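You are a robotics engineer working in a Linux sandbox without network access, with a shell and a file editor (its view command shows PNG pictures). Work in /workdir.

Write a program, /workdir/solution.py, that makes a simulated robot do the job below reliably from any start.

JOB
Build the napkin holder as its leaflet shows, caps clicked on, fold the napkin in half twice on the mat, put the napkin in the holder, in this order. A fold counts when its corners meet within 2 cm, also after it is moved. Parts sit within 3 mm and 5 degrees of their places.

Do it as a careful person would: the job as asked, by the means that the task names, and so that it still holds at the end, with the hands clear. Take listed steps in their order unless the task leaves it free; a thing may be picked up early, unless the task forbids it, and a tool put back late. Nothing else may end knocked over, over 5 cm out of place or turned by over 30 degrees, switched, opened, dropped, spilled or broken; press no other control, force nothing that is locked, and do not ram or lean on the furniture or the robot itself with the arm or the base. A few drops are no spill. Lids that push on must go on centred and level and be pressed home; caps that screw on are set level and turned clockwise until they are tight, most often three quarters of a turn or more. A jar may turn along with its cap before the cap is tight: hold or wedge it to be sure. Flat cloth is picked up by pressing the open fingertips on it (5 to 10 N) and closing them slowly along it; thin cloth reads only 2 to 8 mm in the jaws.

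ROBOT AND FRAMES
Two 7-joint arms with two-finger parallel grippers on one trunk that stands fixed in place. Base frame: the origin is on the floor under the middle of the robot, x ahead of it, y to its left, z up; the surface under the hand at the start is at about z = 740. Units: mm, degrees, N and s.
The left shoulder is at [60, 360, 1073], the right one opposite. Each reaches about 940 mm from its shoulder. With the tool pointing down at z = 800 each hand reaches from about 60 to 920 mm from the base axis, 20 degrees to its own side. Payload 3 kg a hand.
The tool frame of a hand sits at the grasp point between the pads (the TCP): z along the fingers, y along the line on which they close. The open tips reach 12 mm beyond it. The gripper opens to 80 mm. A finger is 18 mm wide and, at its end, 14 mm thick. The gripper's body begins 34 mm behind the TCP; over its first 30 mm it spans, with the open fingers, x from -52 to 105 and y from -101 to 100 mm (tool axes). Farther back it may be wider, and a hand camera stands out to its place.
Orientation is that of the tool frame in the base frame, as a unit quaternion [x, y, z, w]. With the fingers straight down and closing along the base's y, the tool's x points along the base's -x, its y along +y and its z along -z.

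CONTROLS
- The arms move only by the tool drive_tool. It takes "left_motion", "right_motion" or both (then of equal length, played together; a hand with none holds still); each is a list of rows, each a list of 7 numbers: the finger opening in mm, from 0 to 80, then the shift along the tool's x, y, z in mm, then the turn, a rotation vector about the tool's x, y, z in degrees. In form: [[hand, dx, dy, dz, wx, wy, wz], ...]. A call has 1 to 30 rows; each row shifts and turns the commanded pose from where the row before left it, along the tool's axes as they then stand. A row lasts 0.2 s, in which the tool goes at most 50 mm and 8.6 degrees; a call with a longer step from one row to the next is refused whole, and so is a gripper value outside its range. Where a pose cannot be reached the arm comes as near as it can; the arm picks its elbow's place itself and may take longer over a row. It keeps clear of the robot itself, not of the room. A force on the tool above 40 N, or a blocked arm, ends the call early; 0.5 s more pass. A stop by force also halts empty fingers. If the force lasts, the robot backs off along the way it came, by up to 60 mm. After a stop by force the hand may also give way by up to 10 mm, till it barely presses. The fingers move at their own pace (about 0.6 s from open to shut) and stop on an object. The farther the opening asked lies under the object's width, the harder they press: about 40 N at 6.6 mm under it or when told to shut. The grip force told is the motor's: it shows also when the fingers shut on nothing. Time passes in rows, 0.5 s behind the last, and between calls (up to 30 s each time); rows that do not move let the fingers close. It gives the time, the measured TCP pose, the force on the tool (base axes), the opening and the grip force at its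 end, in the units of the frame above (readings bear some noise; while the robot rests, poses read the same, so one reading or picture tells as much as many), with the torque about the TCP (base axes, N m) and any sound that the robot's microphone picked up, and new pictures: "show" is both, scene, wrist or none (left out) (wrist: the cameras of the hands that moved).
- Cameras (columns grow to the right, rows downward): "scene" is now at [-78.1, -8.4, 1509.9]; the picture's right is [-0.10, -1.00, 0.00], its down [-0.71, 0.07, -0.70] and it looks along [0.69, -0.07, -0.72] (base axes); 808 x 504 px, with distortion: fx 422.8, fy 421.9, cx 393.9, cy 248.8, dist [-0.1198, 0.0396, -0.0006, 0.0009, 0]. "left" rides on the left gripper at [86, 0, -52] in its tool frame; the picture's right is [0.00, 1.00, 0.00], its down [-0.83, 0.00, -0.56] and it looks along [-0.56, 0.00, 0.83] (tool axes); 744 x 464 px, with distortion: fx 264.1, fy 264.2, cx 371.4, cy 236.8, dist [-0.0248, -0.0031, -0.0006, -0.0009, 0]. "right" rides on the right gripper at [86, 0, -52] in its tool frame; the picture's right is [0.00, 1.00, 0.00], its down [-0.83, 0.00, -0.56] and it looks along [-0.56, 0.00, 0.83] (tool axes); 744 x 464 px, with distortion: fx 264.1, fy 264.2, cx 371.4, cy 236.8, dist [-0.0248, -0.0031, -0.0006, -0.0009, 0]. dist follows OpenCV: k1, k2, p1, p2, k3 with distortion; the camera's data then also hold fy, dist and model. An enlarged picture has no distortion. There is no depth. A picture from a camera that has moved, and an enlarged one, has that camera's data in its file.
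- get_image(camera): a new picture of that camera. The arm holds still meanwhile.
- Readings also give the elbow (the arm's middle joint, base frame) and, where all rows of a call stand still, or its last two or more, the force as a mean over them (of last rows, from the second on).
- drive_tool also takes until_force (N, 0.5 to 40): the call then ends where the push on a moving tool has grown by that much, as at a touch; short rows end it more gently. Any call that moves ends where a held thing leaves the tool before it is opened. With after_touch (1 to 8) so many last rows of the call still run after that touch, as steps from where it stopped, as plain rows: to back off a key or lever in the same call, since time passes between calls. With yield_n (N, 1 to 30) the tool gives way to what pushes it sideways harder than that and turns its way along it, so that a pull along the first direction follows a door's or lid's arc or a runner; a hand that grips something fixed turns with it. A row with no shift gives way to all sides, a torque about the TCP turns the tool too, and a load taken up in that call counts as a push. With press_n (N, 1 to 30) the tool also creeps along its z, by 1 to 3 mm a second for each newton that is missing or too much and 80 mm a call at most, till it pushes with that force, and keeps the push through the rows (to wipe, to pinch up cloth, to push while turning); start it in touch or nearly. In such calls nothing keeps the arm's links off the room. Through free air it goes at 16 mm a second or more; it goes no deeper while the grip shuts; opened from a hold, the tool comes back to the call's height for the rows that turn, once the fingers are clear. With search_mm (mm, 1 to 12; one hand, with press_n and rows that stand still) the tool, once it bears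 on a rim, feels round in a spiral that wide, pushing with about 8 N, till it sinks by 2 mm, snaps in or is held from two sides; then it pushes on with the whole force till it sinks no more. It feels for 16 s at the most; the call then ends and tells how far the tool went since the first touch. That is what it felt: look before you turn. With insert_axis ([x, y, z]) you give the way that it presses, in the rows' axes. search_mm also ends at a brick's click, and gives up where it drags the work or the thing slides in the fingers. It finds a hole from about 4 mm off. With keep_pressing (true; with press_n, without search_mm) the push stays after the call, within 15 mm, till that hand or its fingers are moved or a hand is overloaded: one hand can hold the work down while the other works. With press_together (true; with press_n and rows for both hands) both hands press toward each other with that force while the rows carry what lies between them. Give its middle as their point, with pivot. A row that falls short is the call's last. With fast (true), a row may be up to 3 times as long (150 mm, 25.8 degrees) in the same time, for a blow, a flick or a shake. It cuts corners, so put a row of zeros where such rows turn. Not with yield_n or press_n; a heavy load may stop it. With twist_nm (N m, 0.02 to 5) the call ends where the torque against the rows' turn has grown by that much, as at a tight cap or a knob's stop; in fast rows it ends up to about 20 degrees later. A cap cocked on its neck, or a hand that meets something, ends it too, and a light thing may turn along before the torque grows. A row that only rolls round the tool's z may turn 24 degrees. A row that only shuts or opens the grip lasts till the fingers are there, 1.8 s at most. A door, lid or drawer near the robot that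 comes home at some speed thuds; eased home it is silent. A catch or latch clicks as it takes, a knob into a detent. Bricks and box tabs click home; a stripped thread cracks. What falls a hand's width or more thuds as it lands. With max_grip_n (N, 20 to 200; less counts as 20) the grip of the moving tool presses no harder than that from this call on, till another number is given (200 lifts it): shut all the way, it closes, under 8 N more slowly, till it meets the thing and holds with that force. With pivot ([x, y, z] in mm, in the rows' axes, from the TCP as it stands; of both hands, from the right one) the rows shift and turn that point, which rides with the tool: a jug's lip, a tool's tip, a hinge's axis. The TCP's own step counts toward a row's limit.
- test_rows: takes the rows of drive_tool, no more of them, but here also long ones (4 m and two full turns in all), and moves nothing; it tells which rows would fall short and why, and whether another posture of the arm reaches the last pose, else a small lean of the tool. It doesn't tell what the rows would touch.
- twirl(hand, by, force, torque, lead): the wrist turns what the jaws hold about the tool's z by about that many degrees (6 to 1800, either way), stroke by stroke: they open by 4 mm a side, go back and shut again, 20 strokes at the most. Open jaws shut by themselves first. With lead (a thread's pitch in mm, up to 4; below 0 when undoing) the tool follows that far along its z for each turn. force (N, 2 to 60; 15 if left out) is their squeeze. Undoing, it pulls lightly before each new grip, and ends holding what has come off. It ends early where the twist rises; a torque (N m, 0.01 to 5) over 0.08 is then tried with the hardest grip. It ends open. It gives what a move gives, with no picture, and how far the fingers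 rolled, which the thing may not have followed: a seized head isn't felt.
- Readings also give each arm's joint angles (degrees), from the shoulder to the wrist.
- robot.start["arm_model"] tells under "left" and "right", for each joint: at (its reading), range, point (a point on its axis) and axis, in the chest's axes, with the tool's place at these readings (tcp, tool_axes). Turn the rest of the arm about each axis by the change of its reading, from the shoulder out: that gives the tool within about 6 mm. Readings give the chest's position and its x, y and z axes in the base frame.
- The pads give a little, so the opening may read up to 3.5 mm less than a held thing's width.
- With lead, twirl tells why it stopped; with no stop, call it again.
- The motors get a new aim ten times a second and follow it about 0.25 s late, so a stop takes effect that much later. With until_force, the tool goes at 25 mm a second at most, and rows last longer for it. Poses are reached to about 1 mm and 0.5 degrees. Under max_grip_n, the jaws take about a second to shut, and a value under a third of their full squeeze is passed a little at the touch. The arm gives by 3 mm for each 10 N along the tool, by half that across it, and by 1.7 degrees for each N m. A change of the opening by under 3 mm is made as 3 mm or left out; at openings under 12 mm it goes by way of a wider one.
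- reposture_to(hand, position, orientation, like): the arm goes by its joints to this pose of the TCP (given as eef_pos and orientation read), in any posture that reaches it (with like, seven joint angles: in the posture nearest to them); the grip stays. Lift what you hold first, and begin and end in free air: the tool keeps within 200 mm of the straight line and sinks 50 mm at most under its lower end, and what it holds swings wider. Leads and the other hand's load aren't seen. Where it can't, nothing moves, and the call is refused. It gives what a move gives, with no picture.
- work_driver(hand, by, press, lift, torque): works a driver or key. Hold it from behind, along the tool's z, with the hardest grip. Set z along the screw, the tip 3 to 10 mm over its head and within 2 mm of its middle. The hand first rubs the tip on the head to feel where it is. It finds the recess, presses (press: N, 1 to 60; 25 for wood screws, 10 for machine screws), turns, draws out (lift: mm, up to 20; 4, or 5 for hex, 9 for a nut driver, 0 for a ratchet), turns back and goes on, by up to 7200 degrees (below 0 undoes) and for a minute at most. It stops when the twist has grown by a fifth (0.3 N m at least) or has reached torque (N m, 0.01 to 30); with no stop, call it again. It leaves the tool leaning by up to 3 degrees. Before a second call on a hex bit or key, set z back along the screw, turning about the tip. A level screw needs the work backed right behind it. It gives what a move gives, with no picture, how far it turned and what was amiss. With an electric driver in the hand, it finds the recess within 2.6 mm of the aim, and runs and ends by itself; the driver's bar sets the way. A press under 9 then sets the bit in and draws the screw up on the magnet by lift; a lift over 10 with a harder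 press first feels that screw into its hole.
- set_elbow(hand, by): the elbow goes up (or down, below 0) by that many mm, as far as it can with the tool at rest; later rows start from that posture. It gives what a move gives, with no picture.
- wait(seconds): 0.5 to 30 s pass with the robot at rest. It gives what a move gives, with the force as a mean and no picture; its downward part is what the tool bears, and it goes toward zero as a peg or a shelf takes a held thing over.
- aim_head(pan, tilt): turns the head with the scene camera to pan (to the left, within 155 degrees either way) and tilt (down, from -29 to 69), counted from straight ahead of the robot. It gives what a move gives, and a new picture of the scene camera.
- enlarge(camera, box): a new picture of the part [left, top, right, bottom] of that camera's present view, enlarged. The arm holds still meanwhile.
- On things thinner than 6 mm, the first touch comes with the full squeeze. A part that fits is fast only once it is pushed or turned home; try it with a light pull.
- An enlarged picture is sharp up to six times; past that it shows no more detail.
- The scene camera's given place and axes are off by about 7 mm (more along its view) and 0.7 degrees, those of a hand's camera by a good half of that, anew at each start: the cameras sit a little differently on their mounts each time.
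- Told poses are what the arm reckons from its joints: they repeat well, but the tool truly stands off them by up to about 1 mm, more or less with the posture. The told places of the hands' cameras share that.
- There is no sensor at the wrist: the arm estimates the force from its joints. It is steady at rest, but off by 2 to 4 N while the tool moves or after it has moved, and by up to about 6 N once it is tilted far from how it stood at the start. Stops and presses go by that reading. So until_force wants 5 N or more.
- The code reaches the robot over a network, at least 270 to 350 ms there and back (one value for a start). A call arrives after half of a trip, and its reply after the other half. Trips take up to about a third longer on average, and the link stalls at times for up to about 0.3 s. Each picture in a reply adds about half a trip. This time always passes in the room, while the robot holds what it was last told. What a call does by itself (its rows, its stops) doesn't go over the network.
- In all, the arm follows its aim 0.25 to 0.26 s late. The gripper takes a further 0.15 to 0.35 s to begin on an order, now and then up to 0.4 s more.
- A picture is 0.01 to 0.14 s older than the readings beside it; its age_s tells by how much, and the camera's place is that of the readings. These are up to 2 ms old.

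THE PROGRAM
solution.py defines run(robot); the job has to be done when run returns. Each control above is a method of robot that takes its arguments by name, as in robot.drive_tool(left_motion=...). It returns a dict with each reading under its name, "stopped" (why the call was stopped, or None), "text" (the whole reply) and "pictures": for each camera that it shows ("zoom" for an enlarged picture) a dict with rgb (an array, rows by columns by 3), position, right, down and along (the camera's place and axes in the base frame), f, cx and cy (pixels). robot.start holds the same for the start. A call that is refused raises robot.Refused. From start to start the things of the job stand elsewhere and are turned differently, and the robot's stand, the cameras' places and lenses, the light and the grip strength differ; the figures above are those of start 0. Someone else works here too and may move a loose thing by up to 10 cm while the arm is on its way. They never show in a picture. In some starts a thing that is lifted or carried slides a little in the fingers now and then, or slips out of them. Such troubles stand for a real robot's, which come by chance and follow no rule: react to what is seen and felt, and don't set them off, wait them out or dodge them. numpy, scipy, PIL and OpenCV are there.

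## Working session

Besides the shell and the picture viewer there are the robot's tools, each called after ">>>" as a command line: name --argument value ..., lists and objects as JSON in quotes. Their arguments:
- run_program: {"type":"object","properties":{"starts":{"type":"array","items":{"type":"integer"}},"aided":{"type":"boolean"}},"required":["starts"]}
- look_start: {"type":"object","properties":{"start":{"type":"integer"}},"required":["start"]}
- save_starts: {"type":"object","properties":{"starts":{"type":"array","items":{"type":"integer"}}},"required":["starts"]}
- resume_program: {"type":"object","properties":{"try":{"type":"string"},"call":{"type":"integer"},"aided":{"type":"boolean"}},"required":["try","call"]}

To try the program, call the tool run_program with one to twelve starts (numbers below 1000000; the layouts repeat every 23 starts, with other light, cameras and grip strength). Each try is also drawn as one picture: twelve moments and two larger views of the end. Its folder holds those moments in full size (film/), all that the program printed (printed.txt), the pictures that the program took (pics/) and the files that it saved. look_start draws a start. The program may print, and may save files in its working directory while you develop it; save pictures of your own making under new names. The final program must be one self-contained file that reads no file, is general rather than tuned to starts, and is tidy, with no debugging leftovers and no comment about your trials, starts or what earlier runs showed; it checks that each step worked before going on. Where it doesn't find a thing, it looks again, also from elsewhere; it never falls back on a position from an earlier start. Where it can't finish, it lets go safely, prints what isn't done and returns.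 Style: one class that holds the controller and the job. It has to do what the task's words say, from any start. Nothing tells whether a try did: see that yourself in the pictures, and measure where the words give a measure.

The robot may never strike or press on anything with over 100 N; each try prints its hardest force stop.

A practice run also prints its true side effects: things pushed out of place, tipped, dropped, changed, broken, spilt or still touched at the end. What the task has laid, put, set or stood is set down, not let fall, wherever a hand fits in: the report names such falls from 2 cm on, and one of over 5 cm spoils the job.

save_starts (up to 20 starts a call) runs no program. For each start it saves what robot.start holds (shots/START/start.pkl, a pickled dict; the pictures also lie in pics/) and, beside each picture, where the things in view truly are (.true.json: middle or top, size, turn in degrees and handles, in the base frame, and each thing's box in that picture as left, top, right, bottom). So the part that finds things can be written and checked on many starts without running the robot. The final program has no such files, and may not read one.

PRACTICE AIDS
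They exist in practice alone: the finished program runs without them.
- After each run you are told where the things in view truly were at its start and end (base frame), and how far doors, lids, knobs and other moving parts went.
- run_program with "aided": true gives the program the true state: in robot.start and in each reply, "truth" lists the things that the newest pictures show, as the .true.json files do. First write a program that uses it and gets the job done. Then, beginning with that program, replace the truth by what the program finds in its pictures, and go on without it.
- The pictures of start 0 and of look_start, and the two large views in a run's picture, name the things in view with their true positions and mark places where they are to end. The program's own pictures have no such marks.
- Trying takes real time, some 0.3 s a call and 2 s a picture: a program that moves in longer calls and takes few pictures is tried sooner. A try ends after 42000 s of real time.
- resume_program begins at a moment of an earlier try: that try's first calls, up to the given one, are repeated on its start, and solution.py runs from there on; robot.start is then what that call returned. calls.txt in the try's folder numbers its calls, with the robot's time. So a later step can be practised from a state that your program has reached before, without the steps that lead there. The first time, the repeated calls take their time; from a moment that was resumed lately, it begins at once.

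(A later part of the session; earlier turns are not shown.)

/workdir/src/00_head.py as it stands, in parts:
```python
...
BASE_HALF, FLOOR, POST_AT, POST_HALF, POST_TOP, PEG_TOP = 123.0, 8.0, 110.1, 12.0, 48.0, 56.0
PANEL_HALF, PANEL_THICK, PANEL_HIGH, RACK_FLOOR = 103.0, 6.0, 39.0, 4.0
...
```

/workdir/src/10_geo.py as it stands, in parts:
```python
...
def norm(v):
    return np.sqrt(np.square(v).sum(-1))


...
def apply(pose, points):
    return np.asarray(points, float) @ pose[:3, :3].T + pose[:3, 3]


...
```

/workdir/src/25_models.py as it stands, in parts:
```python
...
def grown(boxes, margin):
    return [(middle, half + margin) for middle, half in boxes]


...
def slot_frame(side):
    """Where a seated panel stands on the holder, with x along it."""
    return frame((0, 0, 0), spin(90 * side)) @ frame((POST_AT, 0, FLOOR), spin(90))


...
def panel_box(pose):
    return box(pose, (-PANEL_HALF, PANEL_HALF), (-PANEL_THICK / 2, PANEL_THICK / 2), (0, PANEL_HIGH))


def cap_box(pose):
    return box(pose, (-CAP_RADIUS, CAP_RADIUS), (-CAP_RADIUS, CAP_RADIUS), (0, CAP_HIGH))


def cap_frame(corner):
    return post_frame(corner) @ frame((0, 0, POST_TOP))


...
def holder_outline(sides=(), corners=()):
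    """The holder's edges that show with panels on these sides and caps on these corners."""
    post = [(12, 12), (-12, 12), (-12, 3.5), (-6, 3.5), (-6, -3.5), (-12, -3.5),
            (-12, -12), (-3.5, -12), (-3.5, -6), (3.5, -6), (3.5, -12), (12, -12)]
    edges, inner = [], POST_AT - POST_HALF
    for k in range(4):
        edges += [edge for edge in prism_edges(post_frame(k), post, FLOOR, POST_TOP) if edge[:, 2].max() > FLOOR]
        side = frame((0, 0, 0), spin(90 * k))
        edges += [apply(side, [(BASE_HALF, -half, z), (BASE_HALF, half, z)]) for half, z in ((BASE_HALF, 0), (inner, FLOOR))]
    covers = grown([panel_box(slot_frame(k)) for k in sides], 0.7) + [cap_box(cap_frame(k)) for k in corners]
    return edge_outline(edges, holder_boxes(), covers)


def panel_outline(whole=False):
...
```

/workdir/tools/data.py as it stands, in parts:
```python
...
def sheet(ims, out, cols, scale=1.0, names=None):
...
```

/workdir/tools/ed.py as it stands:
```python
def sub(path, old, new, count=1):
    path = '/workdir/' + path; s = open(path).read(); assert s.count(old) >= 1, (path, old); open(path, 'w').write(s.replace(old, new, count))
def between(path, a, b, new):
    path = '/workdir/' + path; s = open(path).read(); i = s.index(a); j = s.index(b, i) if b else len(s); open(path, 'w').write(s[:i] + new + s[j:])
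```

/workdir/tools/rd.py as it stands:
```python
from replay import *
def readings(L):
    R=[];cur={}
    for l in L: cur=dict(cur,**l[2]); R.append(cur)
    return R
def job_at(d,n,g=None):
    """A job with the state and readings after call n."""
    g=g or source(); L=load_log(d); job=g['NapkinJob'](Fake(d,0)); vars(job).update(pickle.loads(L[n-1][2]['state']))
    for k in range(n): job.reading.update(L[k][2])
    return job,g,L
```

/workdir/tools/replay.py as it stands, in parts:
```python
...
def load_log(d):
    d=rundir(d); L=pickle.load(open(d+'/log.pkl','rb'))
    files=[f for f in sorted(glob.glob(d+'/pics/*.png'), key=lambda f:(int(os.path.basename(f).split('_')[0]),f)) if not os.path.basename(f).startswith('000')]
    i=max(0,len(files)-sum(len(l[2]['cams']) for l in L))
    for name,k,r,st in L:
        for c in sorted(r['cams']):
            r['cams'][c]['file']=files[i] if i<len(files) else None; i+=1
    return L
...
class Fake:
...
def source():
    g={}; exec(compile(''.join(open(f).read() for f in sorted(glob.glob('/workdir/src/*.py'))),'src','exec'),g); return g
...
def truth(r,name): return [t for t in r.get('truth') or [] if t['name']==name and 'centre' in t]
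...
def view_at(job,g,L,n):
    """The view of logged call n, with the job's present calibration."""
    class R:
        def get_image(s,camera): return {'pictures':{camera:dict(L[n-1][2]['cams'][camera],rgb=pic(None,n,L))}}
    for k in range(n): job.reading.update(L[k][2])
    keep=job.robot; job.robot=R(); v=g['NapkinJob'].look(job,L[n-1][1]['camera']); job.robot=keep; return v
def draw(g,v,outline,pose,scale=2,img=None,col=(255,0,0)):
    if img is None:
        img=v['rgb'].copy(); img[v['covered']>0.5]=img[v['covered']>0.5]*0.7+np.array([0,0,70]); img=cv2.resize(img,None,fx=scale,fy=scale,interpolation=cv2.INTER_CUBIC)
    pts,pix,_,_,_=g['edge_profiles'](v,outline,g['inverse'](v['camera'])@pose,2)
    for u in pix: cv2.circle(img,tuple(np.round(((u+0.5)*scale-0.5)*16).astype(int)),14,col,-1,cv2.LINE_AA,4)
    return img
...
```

```bash
cd /workdir/tools; cat > hv.py <<'E'
from rd import *
d='/workdir/runs/'+sys.argv[1]; ims=[]
for n in map(int,sys.argv[2:]):
    job,g,L=job_at(d,n); v=view_at(job,g,L,n); r=L[n-1][2]
    P=[t for t in truth(r,'snowflake panel')+truth(r,'lettered panel')+truth(r,'snow cap')]
    o=g['holder_outline'](job.seated,job.capped); print(n,job.seated,job.capped)
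    ims.append(draw(g,v,o,job.holder,scale=2)[:800,100:1400])
sheet(ims,'/workdir/v/a.png',1,0.8,sys.argv[2:])
E
python hv.py 185_start64 128 130
```

```text
128 {1, 2, 3} set()
130 {1, 2, 3} set()
```

View /workdir/v/a.png

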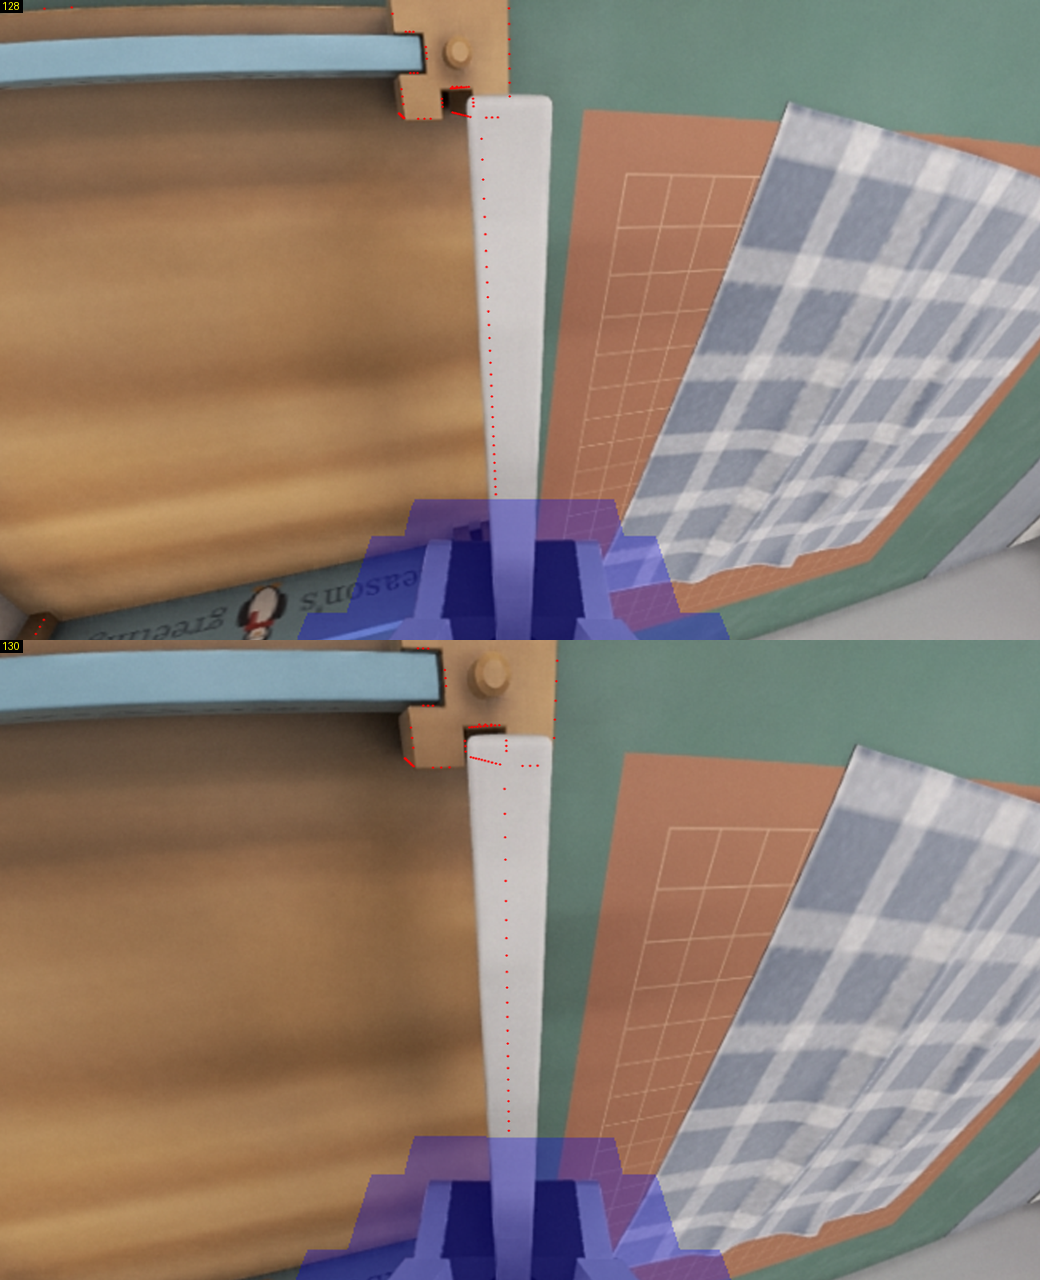

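```bash
cd /workdir/tools; cat > th.py <<'E'
from rd import *
g=source(); rng=np.random.default_rng(0); T=[];F=[]
for d in sys.argv[1:]:
    d='/workdir/runs/'+d; L=load_log(d); job=g['NapkinJob'](Fake(d,0))
    for n,(name,k,r,st) in enumerate(L,1):
        if name!='get_image' or not ('line_up' in st[-3:] or 'click_on' in st[-3:] or 'set_down' in st[-3:]) or 'measure_holder' in st or 'views' in st: continue
        vars(job).update(pickle.loads(L[n][2]['state'])); v=view_at(job,g,L,n)
        if v['opening']<10 and v['opening']>3: v=g['masked'](v,[g['box'](v['tool'],(-125,125),(-4.5,4.5),(-8,33))])
        elif v['opening']>10: v=g['masked'](v,[g['box'](v['tool'],(-12,12),(-12,12),(-6,16))])
        o=g['holder_outline'](job.seated,job.capped)
        P,s=g['track'](v,o,job.holder,(8,8,2,0.4),0.3); T.append((s,d[-11:],n,st[-3],round(g['misfit'](P,job.holder)[0],1)))
        a=rng.uniform(0,360); W=g['shifted'](job.holder,g['heading'](a)*rng.uniform(15,60))
        P,s=g['track'](v,o,W,(8,8,2,0.4),0.3); F.append(s)
print(len(T),np.percentile([t[0] for t in T],[0,2,5,10,25,50]),np.percentile(F,[50,75,90,95,98,100]))
for t in sorted(T)[:10]: print(t)
E
python th.py 185_start64 185_start68 185_start69 185_start70
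```

```text
136 [0.52 0.6  0.66 0.76 0.81 0.9 ] [0.29 0.44 0.5  0.57 0.61 0.8 ]
(np.float64(0.5217391304347826), '185_start69', 90, 'slot_in', np.float64(0.2))
(np.float64(0.5217391304347826), '185_start69', 97, 'slot_in', np.float64(0.3))
(np.float64(0.5961538461538461), '185_start69', 239, 'fit_cap', np.float64(3.3))
(np.float64(0.6086956521739131), '185_start69', 83, 'slot_in', np.float64(1.1))
(np.float64(0.6428571428571429), '185_start69', 218, 'set_on_peg', np.float64(2.0))
(np.float64(0.6511627906976745), '185_start69', 183, 'set_on_peg', np.float64(1.5))
(np.float64(0.6511627906976745), '185_start69', 197, 'set_on_peg', np.float64(1.9))
(np.float64(0.6666666666666666), '185_start64', 213, 'fit_cap', np.float64(0.6))
(np.float64(0.675), '185_start69', 227, 'set_on_peg', np.float64(0.8))
(np.float64(0.7377049180327869), '185_start70', 146, 'set_on_peg', np.float64(1.6))
```

```bash
cd /workdir/tools; python - <<'E'
from ed import *
sub('src/25_models.py','''        edges += [apply(side, [(BASE_HALF, -half, z), (BASE_HALF, half, z)]) for half, z in ((BASE_HALF, 0), (inner, FLOOR))]
    covers = grown([panel_box(slot_frame(k)) for k in sides], 0.7) + [cap_box(cap_frame(k)) for k in corners]
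''','''        edges += [apply(side, [(BASE_HALF, -half, z), (BASE_HALF, half, z)]) for half, z in ((BASE_HALF, 0), (inner, FLOOR))]
    for k, y in itertools.product(sides, (-PANEL_THICK / 2, PANEL_THICK / 2)):
        edges.append(apply(slot_frame(k), [(-inner, y, PANEL_HIGH + 0.01), (inner, y, PANEL_HIGH + 0.01)]))
    covers = grown([panel_box(slot_frame(k)) for k in sides], (0.7, 0.7, 0)) + [cap_box(cap_frame(k)) for k in corners]
''')
E
python th.py 185_start64 185_start68 185_start69 185_start70
```

```text
136 [0.52 0.67 0.77 0.82 0.87 0.92] [0.34 0.48 0.6  0.63 0.7  0.76]
(np.float64(0.5217391304347826), '185_start64', 168, 'slot_in', np.float64(2.0))
(np.float64(0.6), '185_start64', 130, 'slot_in', np.float64(0.4))
(np.float64(0.6538461538461539), '185_start64', 111, 'slot_in', np.float64(1.9))
(np.float64(0.673469387755102), '185_start64', 149, 'slot_in', np.float64(1.9))
(np.float64(0.6923076923076923), '185_start64', 92, 'slot_in', np.float64(1.8))
(np.float64(0.7433628318584071), '185_start70', 81, 'slot_in', np.float64(0.2))
(np.float64(0.7435897435897436), '185_start70', 83, 'slot_in', np.float64(0.4))
(np.float64(0.7727272727272727), '185_start69', 97, 'slot_in', np.float64(0.5))
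(np.float64(0.782608695652174), '185_start69', 90, 'slot_in', np.float64(0.5))
(np.float64(0.7981651376146789), '185_start64', 208, 'set_on_peg', np.float64(1.7))
```

```bash
cd /workdir/tools; cat > fc.py <<'E'
from rd import *
ims=[]
for dn,n in (('185_start64',275),('185_start70',190),('185_start68',204)):
    d='/workdir/runs/'+dn; L=load_log(d)
    ns=[i for i,l in enumerate(L,1) if l[0]=='get_image' and ('set_on_peg' in l[3] or 'click_on' in l[3])]
    best={}
    for i in ns[::2]:
        job,g,L=job_at(d,i); v=view_at(job,g,L,i)
        for side in range(4):
            P=job.holder@g['slot_frame'](side); eye=g['apply'](g['inverse'](P),v['camera'][:3,3]); s=np.sign(eye[1])
            xs,zs=np.arange(-103,103,0.25),np.arange(39,0,-0.25)
            pts=g['apply'](P,np.stack(np.broadcast_arrays(-s*xs[None],3*s,zs[:,None]),-1)); px=g['project'](v,pts)
            q=(g['inside'](v,px)&(g['sample'](v['covered'],px)<0.5)).mean()**4*abs(eye[1])/np.linalg.norm(eye)**3
            if q>best.get(side%2,(0,))[0]: best[side%2]=(q,g['sample'](v['rgb'],px))
    ims+=[b[1] for b in best.values()]
sheet(ims,'/workdir/v/a.png',2,0.7,['']*len(ims))
E
python fc.py
```

```text
(no output)
```

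View /workdir/v/a.png

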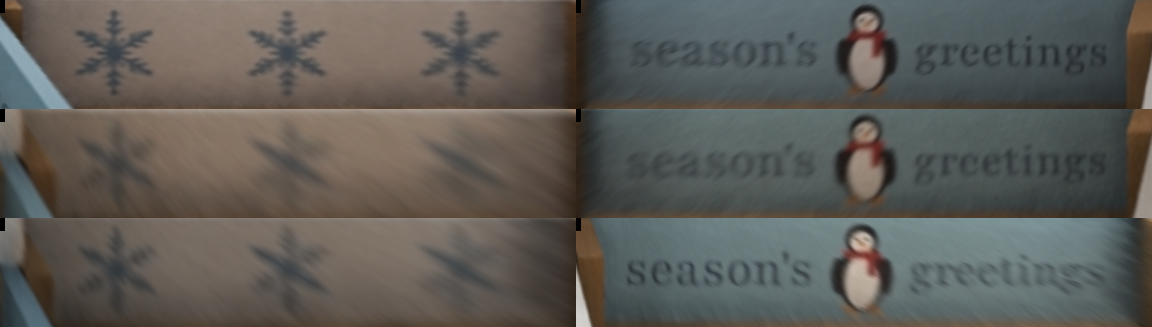

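```bash
cd /workdir/tools; python - <<'E'
from rd import *
L=load_log('/workdir/runs/185_start68')
for n in range(281,289):
    name,k,r,st=L[n-1]; t=truth(r,'napkin')
    print(n,st[-2:],r.get('left_width'),r.get('left_finger_force'),r.get('right_width'),r.get('right_finger_force'),r.get('left_eef_pos'),r['stopped'],t and np.array(t[0]['own_corners'])[:,2])
for d,a in (('025_start67',42),('025_start63',23)):
    L=load_log('/workdir/runs/'+d); print(L[a-1][2]['stopped'],L[a-1][2]['right_width'])
    for n in list(range(a,a+4))+[len(L)]:
        print(d,n,[(t['centre'],t['yaw'],t['tilt'],t['foot_top_z']) for t in truth(L[n-1][2],'lettered panel')],[(t['centre'],t['yaw']) for t in truth(L[n-1][2],'holder')][:1])
E
grep -l "left the tool" ../runs/*/spy.txt | wc -l; grep -h "left the tool" ../runs/1[4-8]*/spy.txt | cut -c1-170 | head
```

```text
281 ['set_grip', 'hold_still'] 30.2 0.1 29.5 0.0 [461.6, 359.2, 763.7] None [741. 741. 742. 742.]
282 ['move', 'drive'] 30.2 0.1 29.5 0.1 [462.3, 359.3, 763.1] None [741. 741. 742. 742.]
283 ['move', 'drive'] 30.2 0.2 29.5 0.0 [462.0, 358.9, 757.6] None [741. 741. 742. 742.]
284 ['pinch_up', 'clamp'] 3.2 6.2 4.3 10.6 [462.0, 359.1, 757.9] None [741. 741. 742. 742.]
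285 ['move', 'drive'] 2.2 2.6 4.3 9.7 [461.5, 359.2, 798.3] stopped in row 4 (left hand): the held thing left the tool; the commanded pose is now the measured one [741. 741. 742. 742.]
286 ['move', 'drive'] 2.2 2.9 4.3 10.3 [462.1, 359.7, 900.0] None [741. 741. 741. 746.]
287 ['move', 'drive'] 1.1 0.0 4.0 10.1 [462.4, 359.3, 899.9] None [858. 862. 869. 870.]
288 ['park', 'swing_elbow'] 1.1 0.1 4.0 10.0 [462.4, 359.3, 899.8] None [857. 861. 862. 871.]
stopped in row 7 (right hand): the held thing left the tool; the commanded pose is now the measured one 0.0
025_start67 42 [([552.0, -184.0, 789.0], 2.0, 17, [748.0, 830.0]), ([542.0, -177.0, 768.0], 1.0, 0, [748.0, 787.0])] [([541.0, -67.0, 768.0], 1.0)]
025_start67 43 [([552.0, -184.0, 789.0], 2.0, 17, [748.0, 830.0]), ([542.0, -177.0, 768.0], 1.0, 0, [748.0, 787.0])] [([541.0, -67.0, 768.0], 1.0)]
025_start67 44 [([552.0, -184.0, 789.0], 2.0, 17, [748.0, 830.0]), ([542.0, -177.0, 768.0], 1.0, 0, [748.0, 787.0])] [([541.0, -67.0, 768.0], 1.0)]
025_start67 45 [([552.0, -184.0, 789.0], 2.0, 17, [748.0, 830.0]), ([542.0, -177.0, 768.0], 1.0, 0, [748.0, 787.0])] [([541.0, -67.0, 768.0], 1.0)]
025_start67 93 [([552.0, -184.0, 789.0], 2.0, 17, [748.0, 830.0]), ([542.0, -177.0, 768.0], 1.0, 0, [748.0, 787.0])] [([541.0, -67.0, 768.0], 1.0)]
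stopped in row 13 (right hand): the held thing left the tool; the commanded pose is now the measured one 0.0
025_start63 23 [([488.0, -187.0, 751.0], 69.0, 90, [748.0, 754.0]), ([568.0, -447.0, 764.0], 1.0, 0, [744.0, 783.0])] [([563.0, -137.0, 768.0], -103.0)]
025_start63 24 [([488.0, -187.0, 751.0], 69.0, 90, [748.0, 754.0]), ([568.0, -447.0, 764.0], 1.0, 0, [744.0, 783.0])] [([563.0, -137.0, 768.0], -103.0)]
025_start63 25 [([488.0, -187.0, 751.0], 69.0, 90, [748.0, 754.0]), ([568.0, -447.0, 764.0], 1.0, 0, [744.0, 783.0])] [([563.0, -137.0, 768.0], -103.0)]
025_start63 26 [([488.0, -187.0, 751.0], 69.0, 90, [748.0, 754.0]), ([568.0, -447.0, 764.0], 1.0, 0, [744.0, 783.0])] [([563.0, -137.0, 768.0], -103.0)]
025_start63 91 [([486.0, -188.0, 751.0], 69.0, 90, [748.0, 754.0]), ([453.0, -114.0, 768.0], 77.0, 0, [748.0, 787.0])] [([561.0, -139.0, 768.0], -103.0)]
43
#9 steps>jaws  l [607.7, 178.7, 754.4] w4.5 F[0, 1, -1] r [661.1, 36.4, 754.7] w3.1 F[0, 0, 2] STOP stopped in row 4 (left hand): the held thing left the tool; the comman
#26 carry>press2 press_n=7 keep_pressing=True l [441.4, 305.8, 754.6] w12.6 F[-2, -1, 0] r [437.9, 155.0, 755.8] w13.2 F[0, 0, 0] STOP stopped in row 7 (left hand): the h
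#51 carry>one  l [438.3, 311.5, 756.7] w14.0 F[0, 0, -1] r [433.6, 159.1, 755.9] w13.7 F[0, 0, 0] STOP stopped in row 2 (right hand): the held thing left the tool; the co
#54 carry>pair  l [438.6, 311.6, 756.8] w2.8 F[1, 0, -1] r [433.3, 159.4, 756.2] w2.2 F[0, 1, -1] STOP stopped in row 1 (left hand): the held thing left the tool; the com
#28 carry>one  l [449.5, 305.4, 756.9] w13.2 F[0, 0, -2] r [445.3, 154.2, 756.0] w13.4 F[1, 1, 2] STOP stopped in row 2 (left hand): the held thing left the tool; the com
#29 carry>jaws  l [449.4, 305.1, 757.3] w2.8 F[1, 0, -2] r [445.1, 154.4, 756.4] w2.8 F[0, 0, 1] STOP stopped in row 4 (right hand): the held thing left the tool; the com
#51 carry>one  l [429.3, 314.3, 757.1] w14.0 F[1, 1, -1] r [413.1, 162.8, 756.1] w13.7 F[1, 1, 0] STOP stopped in row 2 (left hand): the held thing left the tool; the com
#52 carry>jaws  l [429.3, 314.0, 757.5] w2.5 F[0, 0, 0] r [412.8, 162.8, 756.5] w3.4 F[1, 1, -1] STOP stopped in row 4 (left hand): the held thing left the tool; the comm
#9 steps>jaws  l [607.7, 178.7, 754.4] w4.5 F[0, 1, -1] r [661.1, 36.4, 754.7] w3.1 F[0, 0, 2] STOP stopped in row 4 (left hand): the held thing left the tool; the comman
#26 carry>press2 press_n=7 keep_pressing=True l [434.8, 303.1, 754.7] w12.9 F[0, 0, 0] r [434.4, 165.2, 755.8] w14.0 F[1, 0, 2] STOP stopped in row 7 (left hand): the hel
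```

```bash
cd /workdir; for r in 17 18; do for f in runs/${r}*/summary.txt; do echo "$(basename $(dirname $f)) $(grep -o 'arch.*' $f | sed -e 's/see([^)]*)//g; s/x\[[^]]*\]//g; s/top[0-9]*//g; s/LAID\[[^]]*\] z[0-9]*//g' | cut -c1-170)"; done; done; cat dev/m3.py | tail -8
```

```text
171_start92 arch71 pinch@75 w4.5/3.8 H[166,164,170,166] LAID[-1,y0] e7   |  4 18 take@104 w2.2/2.6 H[164,164,168,160] LAID[1,y0] e18   |
171_start93 
171_start94 arch74 pinch@62 w4.5/2.4 H[166,166,170,166] LAID[-1,y0] e9   |  1 17 take@90 w2.4/3.5 H[160,162,166,158] LAID[1,y-3] e21   |
171_start95 
171_start96 arch56 pinch@76 w4.6/4.1 H[166,166,169,166] LAID[1,y-20] e12   |  -1 18 take@105 w3.1/4.2 H[165,169,170,165] LAID[1,y-6] e11   |
171_start97 arch97 pinch@64 w4.6/2.3 H[165,167,169,166] LAID[1,y-20] e10   |  -3 17 take@92 w11.9/2.3 H[155,174,201,201] LAID[1,y5] e118   |
171_start98 arch62 pinch@76 w4.4/4.1 H[165,165,169,165] LAID[1,y-10] e9   |  1 18 take@104 w3.7/4.1 H[165,168,170,165] LAID[1,y10] e12   |
171_start99 arch55 pinch@76 w3.9/3.5 H[165,165,169,165] LAID[1,y-20] e11   |  -1 18 take@105 w1.2/3.5 H[201,194,199,199] LAID[1,y3] e86   |
185_start64 arch90 pinch@337 4.7,13/4.3,11 H[165,164,168,164]  e7   |  -6 -7 take@365 4.3,13/3.9,12 H[169,165,172,168]  e67   |
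185_start68 arch33 pinch@272 3.2,6/4.3,10 !a move was sped: sped in row 4 (le#285 !the napkin isn't found#310 !the napkin isn't found#331 !the napkin isn't found#352 !the napkin isn'
185_start69 
185_start70 arch24 pinch@253 3.8,12/4.1,11 H[163,161,153,145]  e16   |  take@283 4.0,12/4.1,12 H[167,167,166,157]  e6   |
    job.obstacles = obs
def main(job):
    watch2(job)
    try:
        for hand in HANDS: job.measure_holder(hand)
        job.persist(job.fold, lambda: job.folds == 2, 3); job.stow()
    except Trouble: pass
    finally: open('summary.txt', 'w').write(' '.join(x for x in job.dev if x).replace(', ', ','))
```

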